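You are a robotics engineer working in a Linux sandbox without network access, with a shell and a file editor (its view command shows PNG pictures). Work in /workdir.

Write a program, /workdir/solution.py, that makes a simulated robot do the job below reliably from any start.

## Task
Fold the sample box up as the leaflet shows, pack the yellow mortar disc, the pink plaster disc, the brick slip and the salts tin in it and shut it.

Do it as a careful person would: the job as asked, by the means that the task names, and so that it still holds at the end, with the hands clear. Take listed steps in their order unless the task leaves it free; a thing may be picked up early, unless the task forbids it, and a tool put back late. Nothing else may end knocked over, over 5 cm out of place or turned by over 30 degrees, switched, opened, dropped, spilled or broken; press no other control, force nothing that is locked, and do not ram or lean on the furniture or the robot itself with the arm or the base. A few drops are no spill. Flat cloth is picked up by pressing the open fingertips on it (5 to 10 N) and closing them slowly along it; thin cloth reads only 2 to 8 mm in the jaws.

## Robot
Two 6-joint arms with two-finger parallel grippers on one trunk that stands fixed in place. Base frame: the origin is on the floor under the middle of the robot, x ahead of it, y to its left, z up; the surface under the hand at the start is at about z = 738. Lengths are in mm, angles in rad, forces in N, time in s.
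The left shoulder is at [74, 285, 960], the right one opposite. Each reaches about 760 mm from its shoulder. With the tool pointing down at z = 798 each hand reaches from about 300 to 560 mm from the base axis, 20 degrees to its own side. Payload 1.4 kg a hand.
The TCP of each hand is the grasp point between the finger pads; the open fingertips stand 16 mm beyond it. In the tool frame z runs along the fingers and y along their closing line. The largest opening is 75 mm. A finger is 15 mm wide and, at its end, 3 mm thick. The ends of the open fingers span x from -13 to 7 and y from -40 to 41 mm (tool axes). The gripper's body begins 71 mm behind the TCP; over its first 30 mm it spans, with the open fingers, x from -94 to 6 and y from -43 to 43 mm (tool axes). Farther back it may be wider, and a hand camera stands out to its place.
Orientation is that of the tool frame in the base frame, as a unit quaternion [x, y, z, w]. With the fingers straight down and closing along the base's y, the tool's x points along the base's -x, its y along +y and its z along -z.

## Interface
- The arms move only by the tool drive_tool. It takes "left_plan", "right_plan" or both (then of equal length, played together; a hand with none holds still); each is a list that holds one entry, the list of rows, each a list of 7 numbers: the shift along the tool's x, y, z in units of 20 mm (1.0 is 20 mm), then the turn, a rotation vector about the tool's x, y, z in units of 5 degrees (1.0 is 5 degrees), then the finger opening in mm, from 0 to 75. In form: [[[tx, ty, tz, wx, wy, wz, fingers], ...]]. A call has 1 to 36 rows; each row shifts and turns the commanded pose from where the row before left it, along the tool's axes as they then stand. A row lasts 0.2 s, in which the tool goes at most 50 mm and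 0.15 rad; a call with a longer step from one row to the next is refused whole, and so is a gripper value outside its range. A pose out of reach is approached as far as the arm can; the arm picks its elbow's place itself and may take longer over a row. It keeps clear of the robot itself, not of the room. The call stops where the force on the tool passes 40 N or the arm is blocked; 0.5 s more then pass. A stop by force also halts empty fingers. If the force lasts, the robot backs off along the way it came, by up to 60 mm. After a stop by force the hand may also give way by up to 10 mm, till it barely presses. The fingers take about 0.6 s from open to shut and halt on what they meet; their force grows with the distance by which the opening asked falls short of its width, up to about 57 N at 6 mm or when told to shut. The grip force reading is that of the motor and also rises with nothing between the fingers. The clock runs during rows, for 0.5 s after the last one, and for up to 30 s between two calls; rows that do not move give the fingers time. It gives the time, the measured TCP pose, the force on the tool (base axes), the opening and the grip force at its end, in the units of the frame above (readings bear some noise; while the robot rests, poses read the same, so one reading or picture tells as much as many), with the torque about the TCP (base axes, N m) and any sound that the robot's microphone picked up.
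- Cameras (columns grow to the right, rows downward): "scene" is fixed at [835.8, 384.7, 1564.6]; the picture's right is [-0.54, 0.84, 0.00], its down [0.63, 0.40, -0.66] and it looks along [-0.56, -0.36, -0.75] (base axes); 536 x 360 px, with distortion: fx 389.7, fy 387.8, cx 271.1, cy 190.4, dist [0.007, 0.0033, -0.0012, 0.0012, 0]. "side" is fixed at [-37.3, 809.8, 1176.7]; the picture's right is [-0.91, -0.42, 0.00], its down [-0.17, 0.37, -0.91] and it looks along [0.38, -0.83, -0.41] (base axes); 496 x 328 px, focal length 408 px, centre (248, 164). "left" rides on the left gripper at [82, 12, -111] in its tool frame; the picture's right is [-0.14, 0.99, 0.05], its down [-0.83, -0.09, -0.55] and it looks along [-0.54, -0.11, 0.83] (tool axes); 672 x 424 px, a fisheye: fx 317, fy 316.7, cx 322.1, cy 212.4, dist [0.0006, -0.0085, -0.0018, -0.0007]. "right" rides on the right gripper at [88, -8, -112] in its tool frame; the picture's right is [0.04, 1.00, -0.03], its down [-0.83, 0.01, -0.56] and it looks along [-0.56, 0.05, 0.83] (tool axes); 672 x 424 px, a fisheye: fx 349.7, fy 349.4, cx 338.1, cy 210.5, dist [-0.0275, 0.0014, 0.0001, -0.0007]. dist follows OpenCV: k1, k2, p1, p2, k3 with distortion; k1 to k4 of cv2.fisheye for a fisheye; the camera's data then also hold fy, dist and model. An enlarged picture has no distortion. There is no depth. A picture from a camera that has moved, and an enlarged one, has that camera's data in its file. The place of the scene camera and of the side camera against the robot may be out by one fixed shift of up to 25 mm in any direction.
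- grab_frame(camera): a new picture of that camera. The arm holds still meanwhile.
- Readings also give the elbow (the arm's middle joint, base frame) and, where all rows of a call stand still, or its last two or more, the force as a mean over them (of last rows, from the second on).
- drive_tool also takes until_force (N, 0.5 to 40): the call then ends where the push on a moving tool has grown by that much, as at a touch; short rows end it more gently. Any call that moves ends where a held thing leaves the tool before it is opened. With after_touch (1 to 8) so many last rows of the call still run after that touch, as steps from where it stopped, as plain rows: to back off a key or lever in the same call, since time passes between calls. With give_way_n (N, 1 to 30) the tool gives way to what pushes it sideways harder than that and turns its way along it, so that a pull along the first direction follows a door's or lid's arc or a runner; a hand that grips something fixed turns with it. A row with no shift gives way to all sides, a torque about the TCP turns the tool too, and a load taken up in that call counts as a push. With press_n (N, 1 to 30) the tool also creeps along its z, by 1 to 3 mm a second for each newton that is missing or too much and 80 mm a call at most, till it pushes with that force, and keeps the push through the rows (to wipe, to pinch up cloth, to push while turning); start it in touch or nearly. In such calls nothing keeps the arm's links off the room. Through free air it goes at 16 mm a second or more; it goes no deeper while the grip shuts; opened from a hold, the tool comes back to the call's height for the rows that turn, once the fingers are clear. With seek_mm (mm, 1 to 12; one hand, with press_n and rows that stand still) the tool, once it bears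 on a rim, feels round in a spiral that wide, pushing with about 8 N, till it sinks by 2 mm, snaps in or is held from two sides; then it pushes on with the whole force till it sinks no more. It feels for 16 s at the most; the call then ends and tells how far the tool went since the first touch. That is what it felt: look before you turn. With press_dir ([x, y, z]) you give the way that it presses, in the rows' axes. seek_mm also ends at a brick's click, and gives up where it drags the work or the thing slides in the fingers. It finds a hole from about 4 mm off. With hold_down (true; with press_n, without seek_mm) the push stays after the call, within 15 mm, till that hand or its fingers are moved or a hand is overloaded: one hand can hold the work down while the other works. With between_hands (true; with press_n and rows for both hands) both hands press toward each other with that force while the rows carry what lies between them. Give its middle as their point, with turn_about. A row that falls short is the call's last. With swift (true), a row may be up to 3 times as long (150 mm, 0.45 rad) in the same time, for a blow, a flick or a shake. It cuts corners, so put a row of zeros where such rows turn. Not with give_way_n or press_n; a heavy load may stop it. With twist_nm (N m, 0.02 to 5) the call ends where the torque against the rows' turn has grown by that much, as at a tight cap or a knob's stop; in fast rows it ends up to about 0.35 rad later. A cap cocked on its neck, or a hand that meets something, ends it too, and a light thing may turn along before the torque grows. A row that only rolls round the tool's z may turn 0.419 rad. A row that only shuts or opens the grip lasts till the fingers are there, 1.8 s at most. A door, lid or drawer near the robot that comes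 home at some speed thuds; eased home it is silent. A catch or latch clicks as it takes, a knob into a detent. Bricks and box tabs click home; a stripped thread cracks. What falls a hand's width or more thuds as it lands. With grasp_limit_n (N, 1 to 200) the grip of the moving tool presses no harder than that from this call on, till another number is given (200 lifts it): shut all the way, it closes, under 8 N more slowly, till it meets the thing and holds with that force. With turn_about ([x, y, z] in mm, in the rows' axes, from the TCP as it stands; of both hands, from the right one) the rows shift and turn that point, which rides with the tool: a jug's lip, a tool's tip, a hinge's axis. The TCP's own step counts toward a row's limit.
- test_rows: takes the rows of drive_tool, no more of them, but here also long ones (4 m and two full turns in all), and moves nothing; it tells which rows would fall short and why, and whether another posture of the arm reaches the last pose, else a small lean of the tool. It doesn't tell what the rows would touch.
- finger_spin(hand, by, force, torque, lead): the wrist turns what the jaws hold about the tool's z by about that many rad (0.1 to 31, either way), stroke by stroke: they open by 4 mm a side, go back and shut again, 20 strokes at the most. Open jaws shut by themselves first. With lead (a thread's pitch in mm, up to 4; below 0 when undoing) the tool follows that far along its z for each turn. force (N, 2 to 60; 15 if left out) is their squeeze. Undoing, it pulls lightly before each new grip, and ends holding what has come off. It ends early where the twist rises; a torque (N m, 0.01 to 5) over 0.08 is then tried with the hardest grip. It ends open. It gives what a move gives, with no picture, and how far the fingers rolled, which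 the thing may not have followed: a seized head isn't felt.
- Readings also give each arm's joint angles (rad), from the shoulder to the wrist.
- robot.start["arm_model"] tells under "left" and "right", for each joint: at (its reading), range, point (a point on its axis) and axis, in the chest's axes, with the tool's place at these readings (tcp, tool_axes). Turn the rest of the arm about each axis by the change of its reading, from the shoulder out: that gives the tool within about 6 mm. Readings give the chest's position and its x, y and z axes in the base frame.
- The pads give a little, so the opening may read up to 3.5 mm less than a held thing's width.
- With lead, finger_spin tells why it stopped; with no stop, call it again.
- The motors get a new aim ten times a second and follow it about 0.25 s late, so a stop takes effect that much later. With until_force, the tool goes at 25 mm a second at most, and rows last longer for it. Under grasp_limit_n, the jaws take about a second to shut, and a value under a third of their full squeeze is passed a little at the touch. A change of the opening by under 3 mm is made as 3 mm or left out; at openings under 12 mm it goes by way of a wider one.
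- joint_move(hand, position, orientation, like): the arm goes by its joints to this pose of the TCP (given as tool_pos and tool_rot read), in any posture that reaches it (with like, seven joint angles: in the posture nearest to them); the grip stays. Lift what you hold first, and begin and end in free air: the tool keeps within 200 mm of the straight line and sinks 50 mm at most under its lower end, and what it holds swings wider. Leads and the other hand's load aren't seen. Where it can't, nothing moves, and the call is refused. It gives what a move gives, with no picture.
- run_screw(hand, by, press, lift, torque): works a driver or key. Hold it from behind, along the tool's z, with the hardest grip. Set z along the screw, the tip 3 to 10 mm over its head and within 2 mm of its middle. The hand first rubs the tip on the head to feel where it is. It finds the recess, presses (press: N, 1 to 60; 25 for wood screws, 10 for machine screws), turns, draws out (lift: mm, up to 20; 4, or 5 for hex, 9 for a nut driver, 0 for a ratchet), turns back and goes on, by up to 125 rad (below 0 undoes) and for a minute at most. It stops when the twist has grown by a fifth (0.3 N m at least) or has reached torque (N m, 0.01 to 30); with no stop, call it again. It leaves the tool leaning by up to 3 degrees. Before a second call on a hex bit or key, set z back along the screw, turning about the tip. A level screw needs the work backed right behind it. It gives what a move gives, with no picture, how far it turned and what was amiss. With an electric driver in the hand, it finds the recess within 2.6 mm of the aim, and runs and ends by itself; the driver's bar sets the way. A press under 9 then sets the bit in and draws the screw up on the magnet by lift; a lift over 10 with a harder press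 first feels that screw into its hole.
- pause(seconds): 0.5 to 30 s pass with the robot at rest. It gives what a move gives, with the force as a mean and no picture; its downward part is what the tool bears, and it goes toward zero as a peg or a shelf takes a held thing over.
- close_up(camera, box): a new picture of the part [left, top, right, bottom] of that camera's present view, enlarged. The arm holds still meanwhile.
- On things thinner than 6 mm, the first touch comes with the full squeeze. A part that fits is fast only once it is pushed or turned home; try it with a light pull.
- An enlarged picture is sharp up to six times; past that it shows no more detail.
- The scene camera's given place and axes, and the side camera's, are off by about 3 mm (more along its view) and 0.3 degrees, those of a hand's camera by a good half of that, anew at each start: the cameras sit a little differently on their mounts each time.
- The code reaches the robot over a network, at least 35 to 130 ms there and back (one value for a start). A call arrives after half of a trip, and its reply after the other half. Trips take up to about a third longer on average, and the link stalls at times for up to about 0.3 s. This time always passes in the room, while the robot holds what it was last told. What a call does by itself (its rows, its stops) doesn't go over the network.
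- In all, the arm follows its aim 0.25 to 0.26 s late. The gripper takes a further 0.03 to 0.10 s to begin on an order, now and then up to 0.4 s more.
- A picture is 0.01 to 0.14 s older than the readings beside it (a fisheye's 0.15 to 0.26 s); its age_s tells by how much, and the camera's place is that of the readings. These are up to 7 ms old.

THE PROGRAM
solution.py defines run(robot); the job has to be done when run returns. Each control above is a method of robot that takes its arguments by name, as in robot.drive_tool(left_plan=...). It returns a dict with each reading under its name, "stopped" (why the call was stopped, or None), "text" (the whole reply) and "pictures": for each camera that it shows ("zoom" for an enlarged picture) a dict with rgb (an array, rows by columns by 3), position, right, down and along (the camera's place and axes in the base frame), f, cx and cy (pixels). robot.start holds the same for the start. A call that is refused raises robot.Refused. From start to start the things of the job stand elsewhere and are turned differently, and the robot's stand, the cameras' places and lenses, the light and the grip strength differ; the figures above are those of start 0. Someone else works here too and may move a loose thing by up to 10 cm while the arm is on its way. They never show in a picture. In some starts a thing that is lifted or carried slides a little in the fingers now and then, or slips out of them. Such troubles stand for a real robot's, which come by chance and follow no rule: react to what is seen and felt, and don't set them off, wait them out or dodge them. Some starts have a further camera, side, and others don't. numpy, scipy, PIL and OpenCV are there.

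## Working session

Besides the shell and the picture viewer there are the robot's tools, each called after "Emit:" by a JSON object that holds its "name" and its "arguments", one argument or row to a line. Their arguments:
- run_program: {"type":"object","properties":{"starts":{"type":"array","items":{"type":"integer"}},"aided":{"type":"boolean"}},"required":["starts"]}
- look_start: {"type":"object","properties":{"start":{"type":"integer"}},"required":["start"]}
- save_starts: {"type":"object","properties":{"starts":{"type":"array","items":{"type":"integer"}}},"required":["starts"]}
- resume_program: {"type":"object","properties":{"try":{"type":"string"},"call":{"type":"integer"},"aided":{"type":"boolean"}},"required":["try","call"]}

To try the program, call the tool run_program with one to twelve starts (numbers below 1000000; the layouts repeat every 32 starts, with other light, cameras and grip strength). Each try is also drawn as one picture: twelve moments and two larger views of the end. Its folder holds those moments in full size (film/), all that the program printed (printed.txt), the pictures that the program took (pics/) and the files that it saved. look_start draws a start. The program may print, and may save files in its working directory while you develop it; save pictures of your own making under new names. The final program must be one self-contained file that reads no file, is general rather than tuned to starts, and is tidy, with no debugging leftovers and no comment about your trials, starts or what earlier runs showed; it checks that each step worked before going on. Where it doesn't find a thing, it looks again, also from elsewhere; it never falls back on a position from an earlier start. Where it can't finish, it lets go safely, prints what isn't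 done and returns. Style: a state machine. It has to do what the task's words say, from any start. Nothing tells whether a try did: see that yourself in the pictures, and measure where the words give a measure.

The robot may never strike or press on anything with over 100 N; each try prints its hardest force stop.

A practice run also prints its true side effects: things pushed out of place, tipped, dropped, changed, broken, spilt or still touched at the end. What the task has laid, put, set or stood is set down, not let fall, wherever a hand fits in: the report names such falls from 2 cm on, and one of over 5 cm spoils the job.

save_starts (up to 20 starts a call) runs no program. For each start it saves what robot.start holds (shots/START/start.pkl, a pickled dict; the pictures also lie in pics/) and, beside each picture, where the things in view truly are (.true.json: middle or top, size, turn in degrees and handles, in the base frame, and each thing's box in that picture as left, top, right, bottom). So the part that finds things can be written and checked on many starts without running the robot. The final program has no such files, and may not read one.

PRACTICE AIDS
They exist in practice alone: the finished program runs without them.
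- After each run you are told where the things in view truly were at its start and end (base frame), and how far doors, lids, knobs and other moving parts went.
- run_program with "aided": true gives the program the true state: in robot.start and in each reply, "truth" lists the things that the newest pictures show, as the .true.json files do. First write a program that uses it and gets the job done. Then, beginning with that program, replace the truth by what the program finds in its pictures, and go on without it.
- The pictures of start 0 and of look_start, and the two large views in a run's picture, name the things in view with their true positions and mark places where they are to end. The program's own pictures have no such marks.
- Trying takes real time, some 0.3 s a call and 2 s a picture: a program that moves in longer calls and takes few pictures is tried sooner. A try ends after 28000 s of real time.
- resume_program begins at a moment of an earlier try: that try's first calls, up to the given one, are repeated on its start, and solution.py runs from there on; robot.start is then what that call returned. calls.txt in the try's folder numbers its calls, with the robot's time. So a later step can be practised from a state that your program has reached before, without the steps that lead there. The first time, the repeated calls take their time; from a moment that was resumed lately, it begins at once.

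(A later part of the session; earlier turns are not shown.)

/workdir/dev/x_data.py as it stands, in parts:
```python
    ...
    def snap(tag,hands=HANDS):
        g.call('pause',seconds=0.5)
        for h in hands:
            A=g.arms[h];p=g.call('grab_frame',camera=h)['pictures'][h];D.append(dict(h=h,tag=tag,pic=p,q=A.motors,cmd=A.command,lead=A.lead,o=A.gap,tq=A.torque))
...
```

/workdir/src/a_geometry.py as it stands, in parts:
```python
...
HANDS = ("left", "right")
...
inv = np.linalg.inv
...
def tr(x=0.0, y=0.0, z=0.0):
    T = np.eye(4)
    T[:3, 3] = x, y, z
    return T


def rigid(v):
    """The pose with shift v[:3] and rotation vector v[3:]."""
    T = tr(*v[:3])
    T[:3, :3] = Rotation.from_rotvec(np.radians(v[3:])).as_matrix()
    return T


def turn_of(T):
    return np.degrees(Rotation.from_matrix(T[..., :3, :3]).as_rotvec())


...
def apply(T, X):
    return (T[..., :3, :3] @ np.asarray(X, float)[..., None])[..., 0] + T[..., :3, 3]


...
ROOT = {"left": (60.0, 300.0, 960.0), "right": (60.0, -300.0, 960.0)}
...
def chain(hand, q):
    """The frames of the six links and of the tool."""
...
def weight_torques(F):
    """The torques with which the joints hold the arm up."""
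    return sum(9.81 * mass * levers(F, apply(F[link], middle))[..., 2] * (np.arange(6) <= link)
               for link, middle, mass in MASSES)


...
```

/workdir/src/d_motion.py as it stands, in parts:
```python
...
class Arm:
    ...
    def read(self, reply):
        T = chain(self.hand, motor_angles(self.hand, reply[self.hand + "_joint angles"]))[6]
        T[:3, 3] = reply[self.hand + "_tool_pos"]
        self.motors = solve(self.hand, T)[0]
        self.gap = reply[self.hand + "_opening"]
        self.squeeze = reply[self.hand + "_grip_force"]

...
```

```bash
cd /workdir && for f in dev/x_data.py dev/fake.py dev/id1.py dev/id2.py dev/e_over.py dev/e_wings.py dev/e_close2.py dev/e_tuck.py dev/mont.py dev/b.sh dev/ortho.py; do echo "## $f"; cat $f; done; ls shots | head -50; ls shots/0 shots/0/pics runs/058_start0 runs/059_start12
```

```text
## dev/x_data.py
import pickle
def run(robot):
    g=Rig(robot);rng=np.random.default_rng(1);th={t['name']:t for t in robot.start['truth']};t=th['sample box'];u=th['sample box front wall']
    box=Box((*t['size'][:2],2*norm(np.subtract(u['centre'],u['pivot']))),tr(*t['centre'])@rz(t['yaw']));z0=t['centre'][2]
    pts=apply(box.pose,np.vstack([np.c_[p.outline,np.zeros(len(p.outline))] for p in box.panels.values()]))
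    def clear(h,Q):
        X,r=arm_balls(h,Q,75.);s=1 if h=='left' else -1
        d=np.minimum(X[...,2]-z0-25,s*X[...,1]-s*ymid-8);d=np.minimum(d,610-X[...,0])
        for lo,hi in TRUNK: d=np.minimum(d,block_distance(X,lo,hi)-15)
        return (d-r).min(-1)
    ymid=-30;D=[]
    def snap(tag,hands=HANDS):
        g.call('pause',seconds=0.5)
        for h in hands:
            A=g.arms[h];p=g.call('grab_frame',camera=h)['pictures'][h];D.append(dict(h=h,tag=tag,pic=p,q=A.motors,cmd=A.command,lead=A.lead,o=A.gap,tq=A.torque))
    def go(G,o,tq=None):
        n=int(max(1,max(np.abs(G[h]-g.arms[h].aim).max() for h in G)/4)) if tq is None else 5
        g.play({h:Track(np.linspace(g.arms[h].aim,G[h],n+1)[1:],np.full(n,o),np.linspace(g.arms[h].torque,np.zeros(6) if tq is None else tq[h],n+1)[1:]) for h in G})
    try:
        go({h:solve(h,at((300,s*250,930),tool(0)))[0] for h,s in zip(HANDS,(1,-1))},75);snap('home')
        for i in range(26):
            G={}
            for h,s in zip(HANDS,(1,-1)):
                for k in range(9999):
                    T=at((rng.uniform(230,580),s*rng.uniform(0,380),z0+rng.uniform(40,130)),tool(-s*rng.uniform(-40,110),rng.uniform(0,50),rng.uniform(-120,120)))
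                    q,m=solve(h,T)
                    if m<5: continue
                    v=pts-apply(T,(84,0,-110));v=v/norm(v,axis=1)[:,None]@T[:3,:3]
                    if ((v@[-.57,0,.82]>.68)&(v[:,0]>-.8)).sum()<22: continue
                    if clear(h,np.linspace(g.arms[h].aim,q,30)[1:]).min()>0: break
                G[h]=q
            go(G,0 if i%4 else 75);snap('free')
            if i in (3,4):
                c=robot.start['pictures']['scene']
                for h in HANDS:
                    X=apply(chain(h,G[h])[6],(-20,0,-100))-c['position'];u,v=c['cx']+c['f']*(X@c['right'])/(X@c['along']),c['cy']+c['f']*(X@c['down'])/(X@c['along']);Hh,W=c['rgb'].shape[:2]
                    D.append(dict(h=h,tag='scene',pic=g.call('close_up',camera='scene',box=[int(max(0,u-90)),int(max(0,v-70)),int(min(W,u+90)),int(min(Hh,v+70))])['pictures']['zoom'],q=g.arms[h].motors,o=g.arms[h].gap))
        go({h:solve(h,at((300,s*250,930),tool(0)))[0] for h,s in zip(HANDS,(1,-1))},0)
        for az,tl,ro in ((10,14,0),(70,40,0),(20,35,70),(-10,0,0)):
            P=lambda z:{h:solve(h,at(apply(box.pose,(0,y,z)),tool(-s*az,tl,s*ro)))[0] for h,s,y in zip(HANDS,(1,-1),(130,-130))}
            go(P(90),0);go(P(30),0);snap('free');go(P(0),0)
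            for F in (12,26):
                G=P(0);go(G,0,{h:levers(chain(h,G[h]),apply(chain(h,G[h])[6],TIP))@[0,0,-F] for h in G});snap('press')
            go(G,0,{h:np.zeros(6) for h in G});go(P(90),0)
    except Trouble as e: print(e)
    pickle.dump(dict(D=D,size=box.size,pose=box.pose),open('data.pkl','wb'));print(len(D))
## dev/fake.py
import sys,pickle,json,glob,runpy,numpy as np
M=runpy.run_path('/workdir/solution.py')
class Fake:
    class Refused(Exception): pass
    def __init__(s,n):
        s.start=pickle.load(open(f'/workdir/shots/{n}/start.pkl','rb'));s.start['truth']=[t for f in glob.glob(f'/workdir/shots/{n}/**/*.true.json',recursive=True) for t in json.load(open(f))['things']];s.st=dict(s.start)
        s.cmd={h:M['chain'](h,M['motor_angles'](h,s.st[h+'_joint angles']))[6] for h in M['HANDS']}
    def drive_tool(s,**kw):
        for h in s.cmd:
            for r in kw.get(h+'_plan',[[]])[0]:
                assert np.linalg.norm(r[:3])*20<=50 and np.linalg.norm(r[3:6])*5<=8.59 and 0<=r[6]<=75,r
                s.cmd[h]=s.cmd[h]@M['rigid'](np.array(r[:6])*[20,20,20,5,5,5]);s.st[h+'_opening']=r[6]
            q=M['solve'](h,s.cmd[h])[0];k=1 if h=='right' else -1
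            s.st[h+'_tool_pos']=list(s.cmd[h][:3,3]);s.st[h+'_joint angles']=np.radians([k*q[0],q[1],0,q[2]+90,q[3],90-k*q[4],k*q[5]])
        return dict(s.st)
    def pause(s,**kw): return dict(s.st)
    grab_frame=pause
    def close_up(s,**kw): return dict(pictures=dict(zoom=None))
import os;os.chdir('/tmp');M['run'](Fake(sys.argv[1]))
## dev/id1.py
import pickle,sys
O={};exec(open('dev/base.py').read()+open('dev/vis.py').read(),O)
exec(open('src/a_geometry.py').read())
np.set_printoptions(precision=2,suppress=True,linewidth=200)
for s in (20,23,12):
    Z=pickle.load(open(f'runs/059_start{s}/data.pkl','rb'));P=O['panels'](*Z['size']);B=Z['pose'];out=[]
    for h in HANDS:
        D=[d for d in Z['D'] if d['h']==h and d['tag']!='scene'];Q=np.array([d['q'] for d in D]);C=np.array([O['cam_frame'](d['pic']) for d in D])
        M=inv(chain(h,Q)[6])@C;print(s,h,'mount',M[:,:3,3].mean(0),M[:,:3,3].std(0),turn_of(inv(M[0])@M).std(0))
        x=np.zeros(12)
        for it,rg in enumerate(((30,20,12,8,5,3,3),(14,8,5,3,3),(8,5,3,3))):
            cam=lambda x:tr(*x[9:])@chain(h,Q+x[:6])[6]@tr(*x[6:9])@M
            R=[O['fit_cam'](O['with_frame'](d['pic'],c),B,P,ranges=rg,prior=(8,4)) for d,c in zip(D,cam(x))]
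            T=np.array([r[1] for r in R])@cam(x);ok=np.array([r[2][0]>60 and r[2][0]>.55*r[2][1] for r in R])
            k=ok&(np.arange(len(D))<28)
            def f(x): E=inv(T[k])@cam(x)[k];return np.r_[E[:,:3,3].ravel(),4*turn_of(E).ravel(),x/4]
            r=least_squares(f,x,loss='cauchy',f_scale=3);x=r.x
        print(k.sum(),x,np.sqrt(np.mean(r.fun**2)),np.median([r[2][0]/r[2][1] for r in R]),np.median([r[2][2] for r in R]))
        for d,t,o,m in zip(D,T,ok,M):
            p=O['with_frame'](d['pic'],t);X,Oo,N=O['edge_points'](P,{n:B for n in P},t[:3,3]);u,n,good,_=O['match_edges'](p,X,Oo,3)
            d.update(T=t,ok=o,M=m,X=apply(inv(B),X[good]),u=u[good],n=n[good],N=N[good],O=Oo[good,0]@B[:3,:3]);d['pic']={k:v for k,v in d['pic'].items() if k not in('rgb','lb','dark')};out.append(d)
    pickle.dump((out,B,Z['size']),open(f'dev/id_{s}.pkl','wb'))
## dev/id2.py
import pickle,sys
O={};exec(open('dev/base.py').read()+open('dev/vis.py').read(),O)
exec(open('src/a_geometry.py').read())
np.set_printoptions(precision=2,suppress=True,linewidth=200)
for s in (20,23,12):
    D,B,size=pickle.load(open(f'dev/id_{s}.pkl','rb'));D=[d for d in D if d['ok']]
    key=lambda n,o:n.rstrip('LR')+('x' if abs(o[0])>.95 else 'y' if abs(o[1])>.95 else 'd+' if o[1]>0 else 'd-')
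    K=sorted({key(n,o) for d in D for n,o in zip(d['N'],d['O'])});A=[];b=[]
    for d in D:
        f=lambda x,e=0:np.sum((O['project'](O['with_frame'](d['pic'],d['T']@rigid(x)),apply(B,d['X']+e*d['O']))-d['u'])*d['n'],1)
        r=f(np.zeros(6));J=np.array([(f(e*.01)-r)/.01 for e in np.eye(6)]).T;g=(f(np.zeros(6),.01)-r)/.01
        E=np.array([[key(n,o)==k for k in K] for n,o in zip(d['N'],d['O'])])*g[:,None];Pn=np.eye(len(r))-J@np.linalg.pinv(J);A.append(Pn@E);b.append(-Pn@r)
    x=np.linalg.lstsq(np.vstack(A+[np.eye(len(K))*3]),np.r_[np.concatenate(b),np.zeros(len(K))],rcond=None)[0]
    print(s,size,' '.join(f'{k}:{v:.1f}' for k,v in zip(K,x)))
import json,glob
T={t['name']:t for f in glob.glob('shots/23/**/*.true.json',recursive=True) for t in json.load(open(f))['things']}
for n in ('sample box','sample box inside','sample box lid','sample box left back ear','sample box lid flap','sample box left lid wing'): print({k:v for k,v in T.get(n,{}).items() if k not in ('box','shut','open')})
## dev/e_over.py
def over(g,h,n,C,R,r=38,Fe=12):
    W=lambda t,F=0:(C@at(ry(t)@[-r,0,-4],R),0,C[:3,:3]@ry(t)@[0,0,F])
    g.move(**{h:[(C@at([-42,0,70],R),0),C@at([-42,0,28],R),W(70,1)]})
    for i in range(12):
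        p=apply(inv(C),g.pos(h));th=np.degrees(np.arctan2(p[2],-p[0]));print((int(th),int(np.hypot(p[0],p[2]))),end='')
        if th>150: break
        g.move(**{h:W(th+22,np.interp(th,[60,150],[2,4]))},v=8)
    g.move(**{h:W(178,Fe)},v=8);g.call('pause',seconds=10);sh(g,h,n,cams=[h])
    g.move(**{h:[W(178),W(140),W(100),C@at([-15,0,45],R),C@at([-15,0,75],R)]});sh(g,h,'off',cams=[h]);g.B=g.Tt.copy()
def handle(g,dx=0):
    b=g.D/2;P=at([0,-b+3,28],tool(0,10))
    g.move(right=[(at([0,-b+3,90],tool(0,10)),40),(P,40),(P,0)],hold=2)
    if dx: g.move(right=frame(p=(dx,0,0))@P,v=10);sh(g,'right','drag',cams=['scene']);g.B=g.Tt.copy()
def main(robot):
    g=Rig2(robot,'045:493');g.B=g.Tt.copy()
    a=g.W/2;b=g.D/2;H=g.H;f=b+H;L=f+g.D-11;w=H-7.3
    rise(g,'left',110);rise(g,'right',90);handle(g,-45);let_go(g,'right',90)
    press(g,'right',(0,f-25,1.5),tool(90,41))
    over(g,'left','wingR',frame(rz(180),(a-5,L-55,0)),rx(22)@tool(90,0))
    rise(g,'right',90);rise(g,'left',110);handle(g,40)
    R=ry(0)@tool(-90,42);P=lambda p,l:links(g.P,{'back':p,'lid':l})['lid']
    G=at([5-a,L-75,22],R);U=at([5-a,L-70,65],R)
    g.move([(at([5-a,L-70,85],R),40),(U,40),(G,40),(G,0)],hold=2)
    g.move([P(p,l)@G for p,l in ((5,10),(12,30),(15,50))],v=10)
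    g.move([(g.aimed('left'),40)],hold=3);sh(g,'left','off',cams=['left','scene'])
    R=tool(-50,35)
    g.move([at([-60,L-100,160],tool(-90,20)),(at([20,L+40,140],R),0),at([20,L+30,15],R),at([20,L-15,20],R)])
    for p,l in ((8,25),(25,35),(45,40),(65,40),(85,45)):
        g.move(at(apply(P(p,l),[20,L-35,-5]),R),v=12);sh(g,'left',(p,l),cams=['right','scene'])
    let_go(g,'right',70);g.move(right=at([0,-b-90,110],tool(40,25)))
    for p,l in ((87,60),(87,70),(88,80),(89,86)):
        g.move(at(apply(P(p,l),[20,L-45,-3]),tool(-55,40)),v=12);sh(g,'left',(p,l),cams=['right','scene'])
## dev/e_wings.py
def main(robot):
    g=Rig2(robot,'038:367');g.arm['left'].sync();g.B=g.Tt.copy()
    a=g.W/2;b=g.D/2;H=g.H;f=b+H;L=f+g.D-11;w=H-7.3
    rise(g,'left');g.move(at([0,220,100],tool(-30,20)))
    R=tool(0,5);'Fake' in str(robot) or resync(g,'left');'Fake' in str(robot) or resync(g,'right')
    P=at([0,-b+3.5,25],R)
    g.move(right=[(at([0,-b+3.5,75],R),40),(P,40),(P,0)],hold=2)
    M=frame(rz(-12),(25,-120,0));g.move(right=M@P,v=10,w=2);g.B=g.B@M;sh(g,'right','drag',cams=['right']);let_go(g,'right',90);sh(g,'right','off',cams=['right']);g.B=g.Tt.copy()
    R=tool(80,30,-20);g.move(right=at([0,f-10,90],R));g.look('right')
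    press(g,'right',[0,f+5,1],R,22)
    fold(g,'left','wingL',frame(rz(0),(5-a,L-55,0)),1,-15,w)
    fold(g,'left','wingR',frame(rz(180),(a-5,L-55,0)),-1,15,w)
    fold(g,'left','flap',frame(rz(-90),(0,L,0)),-1,10,w+1,wait=20)
## dev/e_close2.py
def main(robot):
    g=Rig2(robot,'053:596');g.B=g.Tt.copy()
    a=g.W/2;b=g.D/2;H=g.H;f=b+H;L=f+g.D-11;w=H-7.3
    P=lambda p,l:links(g.P,{'back':p,'lid':l})['lid']
    R=rx(-45)@tool(0,10);C=['right','scene']
    Fl=lambda t,r=25,t2=None:at(apply(links(g.P,{'flap':t})['flap'],[0,L+r,0]),rx((t2 or t)-90)@tool(0,10))
    g.move([(Fl(45,110),25),Fl(28,60,38),Fl(28,25,38),(Fl(34,25,38),0)],hold=3,grasp_limit_n=20);g.move([Fl(t) for t in (45,60,80,100,120)],hold=2);sh(g,'left','flap',cams=['left']);g.move([Fl(90),Fl(65),(Fl(65),30)],hold=3);g.move(Fl(65,120));sh(g,'left','off',cams=['left'])
    Rw=tool(-90,42);G=at([5-a,f+70,24],Rw)
    g.move([(at([5-a,f+75,110],Rw),40),(at([5-a,f+75,65],Rw),40),(G,40),(G,0)],hold=3,grasp_limit_n=20)
    g.move([at(apply(P(p,0),[5-a,f+75,30]),rx(.45*p)@Rw,(0,0,8)) for p in range(10,81,10)],v=12);sh(g,'left','up',cams=C)
    g.move([(g.aimed('left'),40)],hold=3,grasp_limit_n=200);sh(g,'left','off',cams=C)
    E=lambda p,l:at(apply(P(p,l),[10,L,-1.5]),R,(0,-5,-4))
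    g.move([at([-60,f+20,220],tool(-90,10)),at([-60,L-60,220],tool(-90,20)),(at([20,L+50,200],R),0),at([10,L+45,15],R)])
    for ps in ((7,15,30),(45,60),(70,)):
        g.move([E(p,0) for p in ps],v=12)
    Q=lambda p,l,d:at(apply(P(p,l),[10,f+d,-4]),R)
    for p,l,d in ((75,0,60),(92,0,50),(92,10,80),(92,20,105),(90,8,110)):
        g.move(Q(p,l,d),v=12);sh(g,'left',(p,l),cams=C)
    G=g.aimed('right');back=lambda d:G@frame(p=(0,0,-d));Rg=rx(35)@tool(0,10)
    g.move(right=(G,24),hold=2);g.move(right=[back(60),frame(p=(0,-70,10))@back(60),(at([0,-b-60,H+20],Rg),0),at([5,-b-20,H-14],Rg),at([5,-b-4,H-14],Rg)])
    for p,l,d in ((92,35,110),(92,50,110),(92,66,110)):
        g.move(Q(p,l,d),v=12);sh(g,'left',(p,l),cams=C);g.B=g.Tt.copy()
    g.move(right=[at([0,-b-30,H-10],Rg),at([0,-b-55,H+10],Rg),at([0,-b-45,H+45],Rg)])
    for y,z in ((-10,36),(3,30),(14,26)):
        g.move(right=at([0,-b+y,H+z],Rg,(0,3,16)),v=8);sh(g,'right',y,cams=C)
    for l,z in ((72,14),(78,5)):
        g.move(Q(92,l,110),at([0,-b+13,H+z],Rg,(0,3,16)),v=5);sh(g,'left',l,cams=C)
    g.move(right=[at([0,-b-40,H+15],Rg),at([0,-b-70,H+40],Rg)]);sh(g,'right','away',cams=C)
    g.move([Q(92,90,110),(Q(92,90,110),0,(0,0,-12))],v=6);sh(g,'left','press',cams=C)
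    rise(g,'left',170);g.call('pause',seconds=5);sh(g,'left','off',cams=C)
    g.call('pause',seconds=20);sh(g,'left','off',cams=C)
## dev/e_tuck.py
def main(robot):
    g=Rig2(robot,'057:652');g.B=g.Tt.copy()
    a=g.W/2;b=g.D/2;H=g.H;f=b+H;L=f+g.D-11;w=H-7.3
    P=lambda p,l:links(g.P,{'back':p,'lid':l})['lid']
    R=rx(-45)@tool(0,10);C=['right','scene'];Rg=rx(35)@tool(0,10)
    Q=lambda p,l,d:at(apply(P(p,l),[10,f+d,-4]),R)
    for l,z,Fz in ((68,28,2),(72,22,3),(76,18,4),(80,18,5),(82,18,6)):
        g.move((Q(91,l,110),0,(0,-2,-Fz)),(at([0,-b+13,H+z],Rg),0,(0,2.5,1.5)),v=5);sh(g,'left',l,cams=C);g.show('',['right'])
    g.move(right=[at([0,-b-40,H+25],Rg),at([0,-b-70,H+40],Rg)]);sh(g,'right','away',cams=C)
    g.move([(Q(91,90,110),0,(0,-2,-6)),(Q(92,90,110),0,(0,-2,-12))],v=6);sh(g,'left','press',cams=C)
    rise(g,'left',170);g.call('pause',seconds=5);sh(g,'left','off',cams=C)
    g.call('pause',seconds=20);sh(g,'left','off',cams=C)
## dev/mont.py
import sys
from PIL import Image
# usage: mont.py out cols scale files...
out,cols,sc=sys.argv[1],int(sys.argv[2]),float(sys.argv[3])
ims=[Image.open(f).convert('RGB') for f in sys.argv[4:]]
ims=[i.resize((int(i.width*sc),int(i.height*sc)),Image.LANCZOS) for i in ims]
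w=max(i.width for i in ims);h=max(i.height for i in ims)
W=Image.new('RGB',(w*cols,h*((len(ims)+cols-1)//cols)))
for k,i in enumerate(ims): W.paste(i,(w*(k%cols),h*(k//cols)))
W.save(out)
## dev/b.sh
cd /workdir; cat dev/base.py dev/vis.py dev/rig.py dev/ops.py > dev/lib.py; cat dev/lib.py $1 > solution.py
## dev/ortho.py
import pickle,numpy as np,cv2,sys
exec(open('dev/base.py').read())
def ortho(p,z,s=3.2):
    x=np.arange(950,50,-s);y=np.arange(700,-550,-s);X,Y=np.meshgrid(x,y,indexing='ij')
    u=project(p,np.stack([X,Y,np.full_like(X,z)],-1)).astype(np.float32)
    im=cv2.remap(p['rgb'],u[...,0],u[...,1],cv2.INTER_LINEAR)
    for v in (200,400,600,800): cv2.line(im,(0,int((950-v)/s)),(999,int((950-v)/s)),(0,255,255),1)
    for v in (-300,0,300): cv2.line(im,(int((700-v)/s),0),(int((700-v)/s),999),(0,255,255),1)
    return im
for k in (0,1):
    I=[]
    for s in range(16*k,16*k+16):
        st=pickle.load(open(f'shots/{s}/start.pkl','rb'));im=ortho(st['pictures']['scene'],740);cv2.putText(im,str(s),(5,20),0,.7,(255,255,0),2);I.append(im)
    cv2.imwrite(f'dev/o{k}.png',np.vstack([np.hstack(I[i:i+4]) for i in range(0,16,4)])[...,::-1])
0
1
10
11
12
13
14
15
16
17
18
19
2
20
21
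22
23
24
25
26
27
28
29
3
30
31
4
5
6
7
8
9
runs/058_start0:
calls.txt
film
film.png
pics
printed.txt
snap.pkl
solution.py

runs/059_start12:
calls.txt
data.pkl
film
film.png
pics
printed.txt
solution.py

shots/0:
pics
start.pkl

shots/0/pics:
000_left.json
000_left.png
000_left.true.json
000_right.json
000_right.png
000_right.true.json
000_scene.json
000_scene.png
000_scene.true.json
000_side.json
000_side.png
000_side.true.json
```

View /workdir/dev/o0.png

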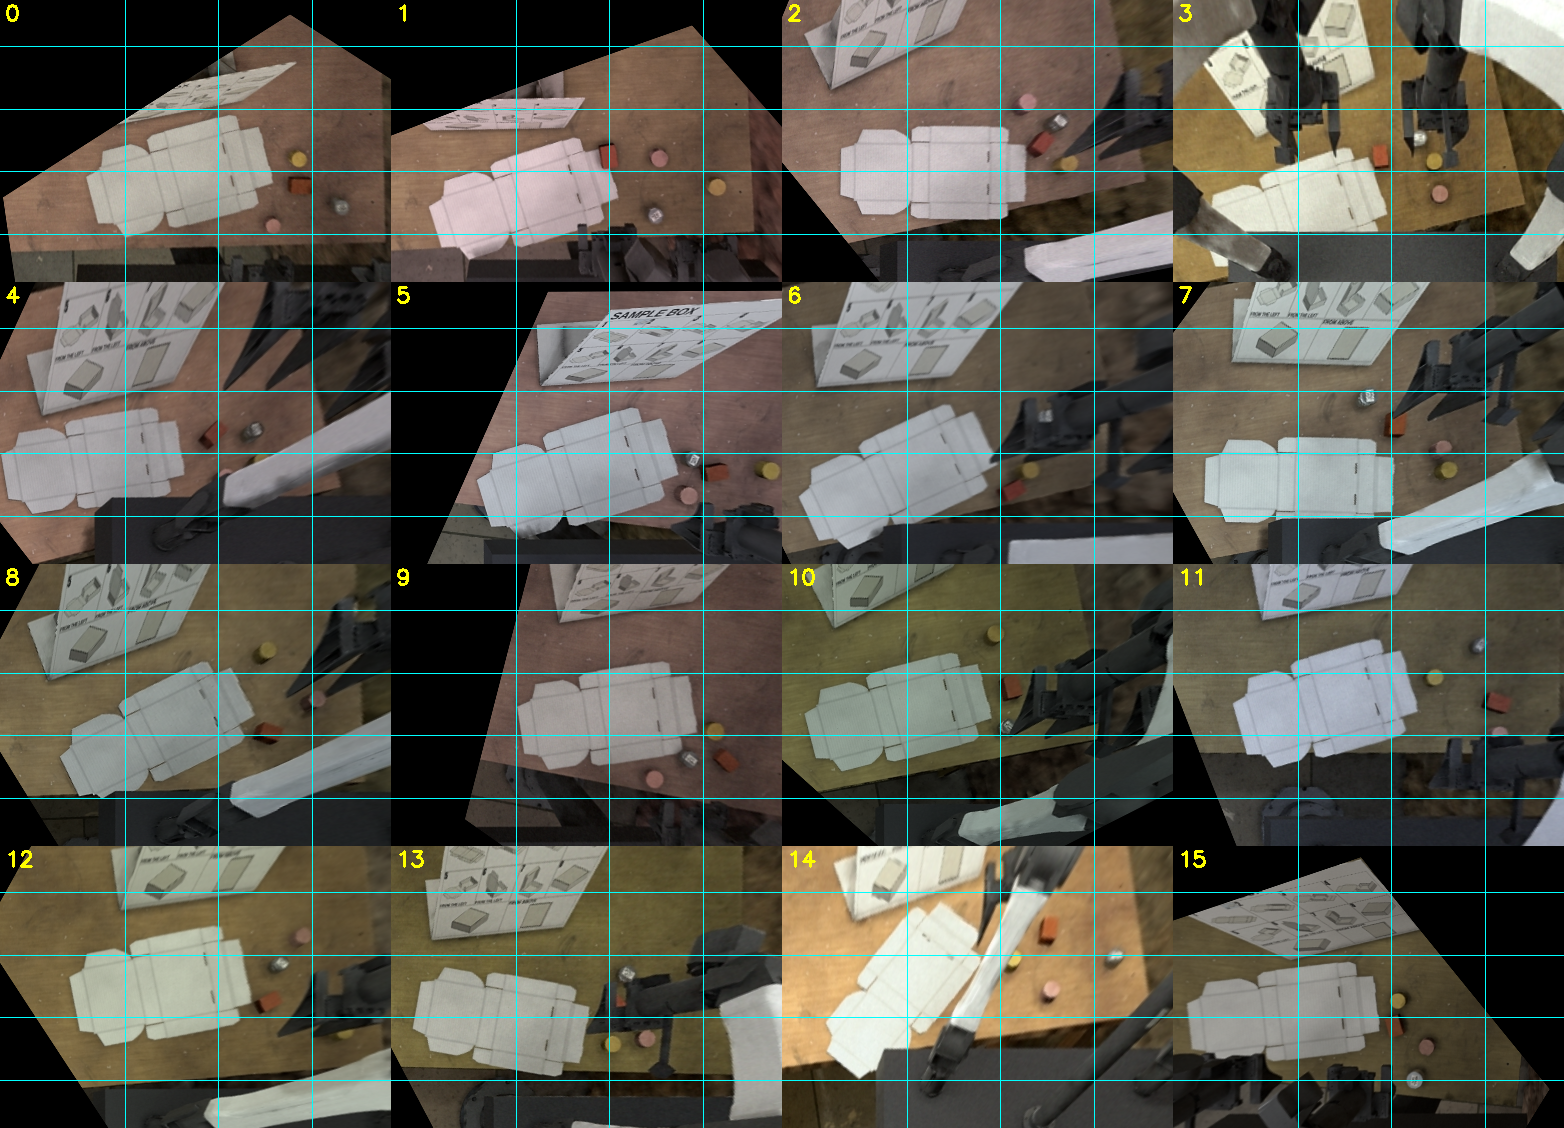

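View /workdir/start0/pics/000_scene.png

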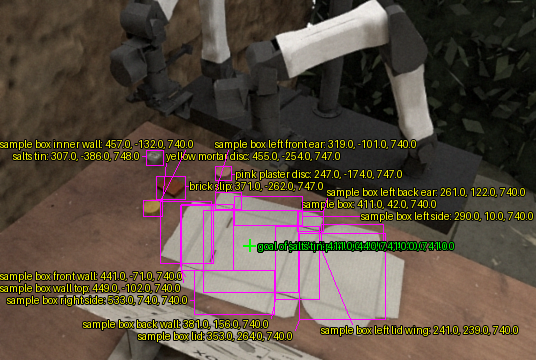

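```bash
cd /workdir; nproc
```

```text
2
```

```bash
cd /workdir && cat > dev/id3.py <<'EOF'
import pickle,sys
O={};exec(open('dev/base.py').read()+open('dev/vis.py').read(),O)
exec(open('src/a_geometry.py').read())
np.set_printoptions(precision=2,suppress=True,linewidth=220)
# per picture information matrix on (camera pose 6, shape K); then fit arm models
DATA={}
for s in (20,23,12):
    D,B,size=pickle.load(open(f'dev/id_{s}.pkl','rb'))
    for h in HANDS:
        for i,d in enumerate([d for d in D if d['h']==h]): d['i']=i
    D=[d for d in D if d['ok']]
    key=lambda n,o:n.rstrip('LR')+('x' if abs(o[0])>.95 else 'y' if abs(o[1])>.95 else 'd+' if o[1]>0 else 'd-')
    K=sorted({key(n,o) for d in D for n,o in zip(d['N'],d['O'])})
    for d in D:
        f=lambda x,e=0:np.sum((O['project'](O['with_frame'](d['pic'],d['T']@rigid(x)),apply(B,d['X']+e*d['O']))-d['u'])*d['n'],1)
        r=f(np.zeros(6));J=np.array([(f(e*.01)-r)/.01 for e in np.eye(6)]).T;g=(f(np.zeros(6),.01)-r)/.01
        E=np.array([[key(n,o)==k for k in K] for n,o in zip(d['N'],d['O'])])*g[:,None]
        d['J']=np.c_[J,E];d['r']=r
        x=np.zeros(d['J'].shape[1])
        for it in range(6):
            w=1/np.sqrt(1+((d['J']@x+r)/.7)**2);A=np.vstack([d['J']*w[:,None],np.eye(len(x))[6:]*.5]);x=np.linalg.lstsq(A,np.r_[-r*w,np.zeros(len(K))],rcond=None)[0]
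        Q,R=np.linalg.qr(d['J']*w[:,None]);d['R']=R;d['c']=Q.T@(r*w);d['npt']=len(r);d['floor']=np.sqrt(np.mean(((d['J']@x+r)*w)**2))
    DATA[s]=(D,B,K)
pickle.dump(DATA,open('dev/id3.pkl','wb'))
EOF
python3 dev/id3.py; cat > dev/id4.py <<'EOF'
import pickle,sys
exec(open('src/a_geometry.py').read())
np.set_printoptions(precision=2,suppress=True,linewidth=220)
DATA=pickle.load(open('dev/id3.pkl','rb'))
def fit(D,h,K,feats,show=False,base=True):
    Q=np.array([d['q'] for d in D]);M=np.array([d['M'] for d in D]);Ti=inv(np.array([d['T'] for d in D]));tau=weight_torques(chain(h,Q));lead=np.array([d['lead'] for d in D])
    FE={'off':np.ones_like(Q),'flex':tau,'play':np.tanh(tau/.02),'lead':lead,'scale':Q/60,'sin':np.sin(np.radians(Q)),'cos':np.cos(np.radians(Q)),'s2':np.sin(2*np.radians(Q)),'c2':np.cos(2*np.radians(Q))}
    F=np.array([FE[k] for k in feats]);n=6*len(feats)
    def err(x):
        C=rigid(x[n:n+6])@chain(h,Q+(F*x[:n].reshape(-1,1,6)).sum(0))[6]@M@rigid(x[n+6:n+12]);E=Ti@C
        return np.c_[E[:,:3,3],turn_of(E)]
    def f(x):
        e=err(x);return np.concatenate([d['R']@np.r_[v,x[n+12:]]+d['c'] for d,v in zip(D,e)]+[x[:n]*.5,x[n:n+6]*([1,1,1,10,10,10]),x[n+6:n+12]*[1,1,1,10,10,10],x[n+12:]*2])
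    r=least_squares(f,np.zeros(n+12+len(K)));x=r.x
    rms=np.sqrt((r.fun[:-len(x)]**2).sum()/sum(d['npt'] for d in D))
    if show:
        for k,v in zip(feats,x[:n].reshape(-1,6)): print('   ',k,v)
        print('    base',x[n:n+6],'mount',x[n+6:n+12])
    return rms
for s,(DD,B,K) in DATA.items():
    for h in HANDS:
        D=[d for d in DD if d['h']==h and d['i']<28]
        print(s,h,len(D),'floor %.2f'%np.mean([d['floor'] for d in D]),*['%s %.2f'%('+'.join(f),fit(D,h,K,['off']+f)) for f in ([],['flex'],['play'],['lead'],['scale'],['sin','cos'],['flex','play'],['flex','play','lead'],['flex','play','scale'],['flex','play','sin','cos'],['flex','play','lead','sin','cos','s2','c2'])])
EOF
time python3 dev/id4.py
```

```text
20 left 28 floor 0.18  0.88 flex 0.73 play 0.83 lead 0.56 scale 0.77 sin+cos 0.72 flex+play 0.71 flex+play+lead 0.35 flex+play+scale 0.68 flex+play+sin+cos 0.65 flex+play+lead+sin+cos+s2+c2 0.31
20 right 28 floor 0.18  0.65 flex 0.49 play 0.56 lead 0.41 scale 0.49 sin+cos 0.46 flex+play 0.44 flex+play+lead 0.23 flex+play+scale 0.40 flex+play+sin+cos 0.39 flex+play+lead+sin+cos+s2+c2 0.20
23 left 28 floor 0.21  0.63 flex 0.55 play 0.58 lead 0.40 scale 0.59 sin+cos 0.57 flex+play 0.53 flex+play+lead 0.32 flex+play+scale 0.48 flex+play+sin+cos 0.47 flex+play+lead+sin+cos+s2+c2 0.25
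23 right 28 floor 0.20  0.70 flex 0.53 play 0.64 lead 0.41 scale 0.59 sin+cos 0.51 flex+play 0.51 flex+play+lead 0.24 flex+play+scale 0.45 flex+play+sin+cos 0.41 flex+play+lead+sin+cos+s2+c2 0.20
12 left 28 floor 0.18  0.81 flex 0.66 play 0.77 lead 0.53 scale 0.68 sin+cos 0.66 flex+play 0.64 flex+play+lead 0.31 flex+play+scale 0.63 flex+play+sin+cos 0.63 flex+play+lead+sin+cos+s2+c2 0.29
12 right 28 floor 0.19  0.74 flex 0.52 play 0.70 lead 0.46 scale 0.50 sin+cos 0.45 flex+play 0.51 flex+play+lead 0.30 flex+play+scale 0.46 flex+play+sin+cos 0.42 flex+play+lead+sin+cos+s2+c2 0.22
real	0m14.265s
user	0m27.905s
sys	0m0.165s
```

```bash
cd /workdir && sed -i '/^for s,(DD/,$d' dev/id4.py && cat > dev/t.py <<'EOF'
exec(open('dev/id4.py').read())
for s,(DD,B,K) in DATA.items():
    for h in HANDS:
        D=[d for d in DD if d['h']==h and d['i']<28]
        print(s,h,fit(D,h,K,['off','flex','lead','scale'],True))
Q=np.array([d['q'] for d in D]);t=weight_torques(chain(h,Q));print(t.mean(0),t.std(0))
EOF
OMP_NUM_THREADS=1 python3 dev/t.py
```

```text
    off [0.51 0.61 0.24 1.83 2.88 1.74]
    flex [-0.    0.12 -0.11 -0.53 -1.31  1.21]
    lead [-0.17 -0.07 -0.01 -0.03 -0.11 -0.03]
    scale [ 0.01  1.42 -0.08  0.14  0.46 -0.1 ]
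    base [18.44 -4.34 -3.64  0.13 -0.76 -1.01] mount [-1.8  -2.15  1.3  -0.08  0.28  0.3 ]
20 left 0.3857972833308414
    off [ 0.63 -0.91  1.46 -1.21 -2.24  3.53]
    flex [ 0.   -0.14  0.17 -0.54 -0.45 -0.74]
    lead [-0.17 -0.02 -0.01 -0.02 -0.07 -0.01]
    scale [-0.03 -0.96 -0.15  0.18  0.05 -0.03]
    base [ 6.07 -1.57 -1.49 -0.07 -0.48  0.3 ] mount [ 0.5   2.04 -1.12 -0.14  0.06  0.05]
20 right 0.2654588694700226
    off [ 0.49  0.06 -0.45 -1.81 -0.6  -1.22]
    flex [ 0.   -0.1   0.03 -0.66 -1.46  0.72]
    lead [-0.16 -0.04 -0.02 -0.03 -0.08 -0.05]
    scale [ 0.12 -0.08  0.53  0.63  0.54 -0.05]
    base [ 4.93  3.62 -0.75  0.12 -0.86 -0.22] mount [-2.39  0.4   2.83 -0.17  0.03  0.07]
23 left 0.31055061530013994
    off [-0.36 -0.45  0.42 -1.71  0.7  -0.06]
    flex [-0.   -0.11  0.04 -0.55 -0.68 -0.4 ]
    lead [-0.15 -0.03 -0.   -0.   -0.06 -0.02]
    scale [ 0.08 -0.44  0.24  0.37  0.19 -0.06]
    base [ 6.62 -6.   -0.53 -0.13 -0.65  0.28] mount [ 0.06 -0.05  2.73 -0.03  0.16  0.1 ]
23 right 0.2920983629446295
    off [ 1.04 -0.22  1.2  -0.02 -0.19  0.13]
    flex [-0.   -0.02 -0.   -0.62 -1.2   0.06]
    lead [-0.16 -0.06 -0.01 -0.01 -0.09 -0.04]
    scale [ 0.01  0.35 -0.03  0.28  0.39 -0.04]
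    base [14.67 -1.11 -1.31  0.08 -0.71 -0.78] mount [-0.71 -0.45 -3.45 -0.13  0.11  0.09]
12 left 0.3327210382540863
    off [-0.08 -0.58  1.36  0.2  -0.66 -4.35]
    flex [-0.   -0.05  0.16 -0.6  -0.59  0.11]
    lead [-0.14 -0.05 -0.02 -0.05 -0.07 -0.04]
    scale [-0.09 -0.26 -0.31  0.15  0.08 -0.  ]
    base [ 9.55 -3.16 -3.73 -0.38 -0.36  0.46] mount [ 0.23  1.62  1.17  0.1   0.02 -0.01]
12 right 0.3017260235254387
[ 0.   -7.61 -4.97 -0.34  0.12  0.02] [0.   2.89 0.61 0.43 0.18 0.05]
```

```bash
cd /workdir && cat > dev/id4.py <<'EOF'
import pickle,sys
exec(open('src/a_geometry.py').read())
np.set_printoptions(precision=2,suppress=True,linewidth=220)
DATA=pickle.load(open('dev/id3.pkl','rb'))
GIVE=np.degrees(1 / np.array([80, 80, 80, 10, 10, 10]))
def fit(D,h,K,feats,show=False,t0=.3,basew=10,mountw=1,links=False):
    Q=np.array([d['q'] for d in D]);M=np.array([d['M'] for d in D]);Ti=inv(np.array([d['T'] for d in D]));g=weight_torques(chain(h,Q));lead=np.array([d['lead'] for d in D])
    pd=(np.array([d['cmd'] for d in D])-Q)/GIVE;tau=g+pd
    FE={'off':np.ones_like(Q),'flex':tau,'g':g,'pd':pd,'play':np.tanh(tau/t0),'lead':lead,'scale':Q/60,'sin':np.sin(np.radians(Q)),'cos':np.cos(np.radians(Q)),'s2':np.sin(2*np.radians(Q)),'c2':np.cos(2*np.radians(Q))}
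    F=np.array([FE[k] for k in feats]);n=6*len(feats);m=n+12+(21 if links else 0)
    def err(x):
        Fr=chain(h,Q+(F*x[:n].reshape(-1,1,6)).sum(0));T=Fr[6].copy()
        if links: T[:,:3,3]+=sum(f[:,:3,:3]@v for f,v in zip(Fr,x[n+12:m].reshape(7,3)))
        R=tr(*ROOT[h]);C=R@rigid(x[n:n+6])@inv(R)@T@M@rigid(x[n+6:n+12]);E=Ti@C
        return np.c_[E[:,:3,3],turn_of(E)]
    def f(x):
        e=err(x);return np.concatenate([d['R']@np.r_[v,x[m:]]+d['c'] for d,v in zip(D,e)]+[x[:n]*.5,x[n:n+6]*np.r_[1,1,1,basew,basew,10],x[n+6:n+12]*[1,1,1,10,10,10]*mountw,x[n+12:m],x[m:]*2])
    r=least_squares(f,np.zeros(m+len(K)));x=r.x
    rms=np.sqrt((r.fun[:-len(x)]**2).sum()/sum(d['npt'] for d in D))
    if show:
        for k,v in zip(feats,x[:n].reshape(-1,6)): print('   ',k,v)
        print('    base',x[n:n+6],'mount',x[n+6:n+12],x[n+12:m])
    return rms
EOF
cat > dev/t.py <<'EOF'
exec(open('dev/id4.py').read())
for s,(DD,B,K) in DATA.items():
    for h in HANDS:
        D=[d for d in DD if d['h']==h and d['i']<28];b=['off','flex','play']
        print(s,h,np.array([fit(D,h,K,['off','flex'])]+[fit(D,h,K,b,t0=t) for t in (.01,.05,.2,.6)]),np.array([fit(D,h,K,b+f,t0=.1) for f in (['scale'],['lead'],['pd'],['sin','cos'],['s2','c2'])]),'%.2f'%fit(D,h,K,b,t0=.1,links=True),'%.2f'%fit(D,h,K,b,t0=.1,basew=1000))
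EOF
OMP_NUM_THREADS=1 python3 dev/t.py
```

```text
20 left [0.49 0.39 0.37 0.35 0.4 ] [0.35 0.28 0.35 0.34 0.34] 0.34 0.64
20 right [0.41 0.3  0.29 0.29 0.32] [0.26 0.22 0.27 0.25 0.25] 0.25 0.41
23 left [0.38 0.3  0.29 0.29 0.31] [0.25 0.27 0.27 0.25 0.26] 0.24 0.58
23 right [0.4  0.29 0.28 0.3  0.32] [0.27 0.25 0.27 0.27 0.27] 0.27 0.54
12 left [0.39 0.27 0.26 0.25 0.29] [0.24 0.23 0.24 0.23 0.23] 0.22 0.48
12 right [0.42 0.38 0.35 0.34 0.36] [0.31 0.27 0.32 0.3  0.29] 0.30 0.50
```

```bash
cd /workdir && cat > dev/t.py <<'EOF'
exec(open('dev/id4.py').read())
for s,(DD,B,K) in DATA.items():
    for h in HANDS:
        D=[d for d in DD if d['h']==h and d['i']<28];b=['off','flex','play','lead']
        print(s,h,fit(D,h,K,b,True,t0=.1,basew=3))
# servo error
for s,(DD,B,K) in DATA.items():
    for h in HANDS:
        D=[d for d in DD if d['h']==h and d['i']<28];Q=np.array([d['q'] for d in D]);C=np.array([d['cmd'] for d in D]);L=np.array([d['lead'] for d in D]);g=weight_torques(chain(h,Q));o=[]
        for j in range(6):
            A=np.c_[L[:,j],g[:,j],L[:,j]*abs(g[:,j])];x=np.linalg.lstsq(A,(C-Q)[:,j],rcond=None)[0];o.append(np.r_[x,np.std(A@x-(C-Q)[:,j])])
        print(*o)
EOF
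OMP_NUM_THREADS=1 python3 dev/t.py
```

```text
    off [-0.49  0.1   0.01  2.38  2.95  1.77]
    flex [-0.09 -0.05 -0.03 -0.26 -0.5  -0.45]
    play [-0.   -0.1  -0.01 -0.2  -0.05 -0.  ]
    lead [-0.14 -0.02  0.01  0.   -0.02 -0.04]
    base [ 9.4  -7.23 -4.6  -0.04 -1.21 -0.  ] mount [-1.65 -1.57  1.52 -0.06  0.24  0.24] []
20 left 0.2780193283037116
    off [ 0.96 -0.07  0.16 -1.   -2.33  3.55]
    flex [-0.05 -0.05 -0.01 -0.23 -0.19 -0.55]
    play [-0.02  0.07 -0.16 -0.13 -0.13 -0.03]
    lead [-0.13  0.01 -0.02 -0.01 -0.02  0.02]
    base [-1.12 -0.59 -0.    0.08 -0.71  0.  ] mount [ 0.66  1.45 -0.7  -0.13  0.04  0.03] []
20 right 0.21613599529478944
    off [ 0.3   0.5  -0.2  -1.45 -0.61 -1.18]
    flex [-0.04 -0.02 -0.   -0.17 -0.15  0.56]
    play [-0.1  -0.5   0.2  -0.12 -0.12 -0.2 ]
    lead [-0.04 -0.02  0.   -0.   -0.01  0.02]
    base [-8.87  1.24 -0.82  0.07 -1.16  0.  ] mount [-2.28  1.27  2.58 -0.23 -0.    0.05] []
23 left 0.2641038192106903
    off [-0.04  0.1   0.13 -1.53  0.75 -0.02]
    flex [-0.04 -0.03 -0.02 -0.2  -0.16  0.54]
    play [-0.01 -0.1  -0.13 -0.11 -0.1  -0.23]
    lead [-0.12 -0.02  0.01  0.02 -0.02  0.04]
    base [-2.64 -3.43  0.5  -0.14 -0.78 -0.  ] mount [ 0.15  0.08  2.65 -0.04  0.15  0.08] []
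23 right 0.25241523372891816
    off [ 0.29  0.07  0.27  0.45 -0.15  0.18]
    flex [-0.02 -0.05 -0.05 -0.26 -0.55 -0.23]
    play [-0.18 -0.07 -0.27 -0.14 -0.02 -0.02]
    lead [ 0.   -0.01  0.02  0.01 -0.02 -0.02]
    base [ 5.24 -3.14 -1.55 -0.03 -1.1   0.  ] mount [-0.62  0.02 -3.33 -0.13  0.07  0.06] []
12 left 0.23297739833224818
    off [ 0.4  -0.1  -0.1   0.47 -0.8  -4.37]
    flex [ 0.05 -0.05 -0.06 -0.29 -0.28  0.47]
    play [-0.02  0.1   0.1  -0.08 -0.18 -0.1 ]
    lead [-0.15 -0.03 -0.   -0.01  0.01 -0.02]
    base [ 4.59  2.7  -0.79 -0.17 -0.6   0.  ] mount [-0.    1.2   1.55  0.11  0.02  0.  ] []
12 right 0.2703441923694422
[0.22 0.   0.   0.14] [-0.12  0.    0.11  0.2 ] [-0.53  0.01  0.19  0.27] [0.27 0.26 0.34 0.25] [0.53 0.34 0.1  0.14] [ 0.49  1.77 -3.94  0.16]
[0.27 0.   0.   0.22] [0.35 0.02 0.05 0.18] [ 0.36 -0.    0.02  0.22] [0.31 0.05 0.07 0.27] [0.67 0.02 0.01 0.17] [ 0.39 -0.92  0.96  0.19]
[0.22 0.   0.   0.09] [ 0.1  -0.    0.08  0.22] [0.42 0.   0.01 0.22] [0.38 0.54 0.11 0.26] [ 0.55  0.38 -0.43  0.13] [0.35 1.07 2.12 0.16]
[0.23 0.   0.   0.15] [ 0.22 -0.01  0.06  0.26] [-0.2   0.02  0.15  0.27] [0.34 0.05 0.34 0.3 ] [0.48 0.15 0.1  0.13] [ 0.36 -1.32  0.5   0.16]
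[0.24 0.   0.   0.11] [-0.03  0.01  0.09  0.19] [ 0.21 -0.02  0.04  0.29] [0.39 0.41 0.1  0.3 ] [0.54 0.62 0.01 0.12] [ 0.43  2.43 -0.89  0.17]
[0.26 0.   0.   0.15] [-0.37  0.04  0.17  0.5 ] [-1.39  0.01  0.43  1.02] [ 0.37 -0.09  0.45  0.61] [ 0.46 -0.25  0.89  0.14] [ 0.47 -0.02 -1.03  0.21]
```

```bash
cd /workdir && grep -l -i "drag" runs/*/printed.txt | head; grep -h -i "drag" runs/*/printed.txt | cut -c1-200 | head -8; python3 - <<'EOF'
import pickle
S=pickle.load(open('runs/058_start0/snap.pkl','rb'));k=max(S);d=pickle.loads(S[k]);print({a:b for a,b in d['last'].items() if a not in('truth','text') and not a.startswith(('left','right'))})
for t in d['last'].get('truth',[])[:3]: print(t)
print(list(d['things']))
print([t for n,t in d['things'].items() if 'box' not in n])
EOF
tail -3 runs/058_start0/calls.txt | cut -c1-200
```

```text
runs/012_start0/printed.txt
runs/037_start0/printed.txt
runs/039_start0/printed.txt
runs/040_start0/printed.txt
runs/041_start0/printed.txt
runs/042_start0/printed.txt
runs/047_start0/printed.txt
30 drag: l[-1.5 62. -0.7] e[-11.5 12. -1.7] F[-5 6 11] 
31 drag: l[2.7 57.4 -0.9] e[-17.3 17.4 -1.9] F[-6 6 13] box[4 -3 0] 0/0 
32 drag: l[11.5 48. -0.7] e[-18.5 18. -1.7] F[-5 5 11] box[11 -11 0] 0/0 
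349 drag o=8.4 gf=56.7: r[0.2 -82.4 25.3] e[0.2 3.1 0.3] F[0.4 -0.3 0.2] box[1 5 0] 0/0 top=67 inner=113
372 drag o=8.7 gf=57.2: r[0.1 -81.6 23.9] e[0.1 3.9 -1.1] F[0.3 -0.4 1.2] box[0 7 0] 0/0 inner=101
372 drag o=8.7 gf=56.8: r[-2.2 -82.7 21.5] e[-2.2 2.8 -3.5] F[0.4 -0.5 2.6] box[0 6 0] 0/0 inner=100
372 drag o=8.7 gf=56.8: r[-1.7 -82.5 21.3] e[-1.7 3. -3.7] F[0.3 -0.4 2.3] box[-1 6 0] 0/0 inner=100
374 drag o=8.7 gf=56.6: r[-0.4 -79.6 23.5] e[-0.4 5.9 -1.5] F[0.4 -0.8 1.4] box[-1 9 0] 0/0 inner=100
{'stopped': None, 'clock': 1267.5, 'chest position': [0.1, -0.1, 960.2], 'chest axes': [[1.0, 0.0, 0.0], [0.0, 1.0, 0.0], [0.0, 0.0, 1.0]]}
{'name': 'salts tin', 'centre': [349.0, -344.0, 748.0], 'size': [48.0, 48.0, 19.0], 'yaw': 97.0, 'tilt': 0, 'foot_top_z': [738.0, 757.0]}
{'name': 'sample box wall top', 'centre': [451.0, -147.0, 796.0], 'moves': 'turns', 'axis': [-1.0, -0.08, 0.0], 'pivot': [451.0, -151.0, 796.0], 'now': 78.9, 'shut_open': [90.0, 0.0]}
{'name': 'sample box front wall', 'centre': [451.0, -151.0, 768.0], 'moves': 'turns', 'axis': [-1.0, -0.08, 0.0], 'pivot': [451.0, -150.0, 740.0], 'now': 89.6, 'shut_open': [90.0, 0.0]}
['sample box', 'yellow mortar disc', 'sample box inside', 'pink plaster disc', 'brick slip', 'salts tin', 'sample box left side', 'sample box left back ear', 'sample box left front ear', 'sample box back wall', 'sample box front wall', 'sample box left lid wing', 'sample box wall top', 'sample box inner wall', 'sample box lid', 'sample box right side', 'sample box right back ear', 'sample box right front ear', 'leaflet', 'sample box right lid wing', 'sample box lid flap']
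[{'name': 'yellow mortar disc', 'centre': [476.0, -9.0, 750.0], 'size': [46.0, 46.0, 17.0], 'yaw': 60.0, 'tilt': 0, 'foot_top_z': [741.0, 758.0]}, {'name': 'pink plaster disc', 'centre': [400.0, -25.0, 750.0], 'size': [46.0, 46.0, 17.0], 'yaw': 142.0, 'tilt': 0, 'foot_top_z': [741.0, 758.0]}, {'name': 'brick slip', 'centre': [484.0, -95.0, 750.0], 'size': [67.0, 46.0, 18.0], 'yaw': 94.0, 'tilt': 0, 'foot_top_z': [741.0, 759.0]}, {'name': 'salts tin', 'centre': [349.0, -344.0, 748.0], 'size': [48.0, 48.0, 19.0], 'yaw': 97.0, 'tilt': 0, 'foot_top_z': [738.0, 757.0]}, {'name': 'leaflet', 'centre': [691.0, 144.0, 871.0], 'size': [420.0, 193.0, 265.0], 'yaw': -79.0, 'tilt': 0, 'foot_top_z': [738.0, 1004.0]}]
678 1267.5 s pause
679 1267.7 s grab_frame
680 1267.8 s grab_frame
```

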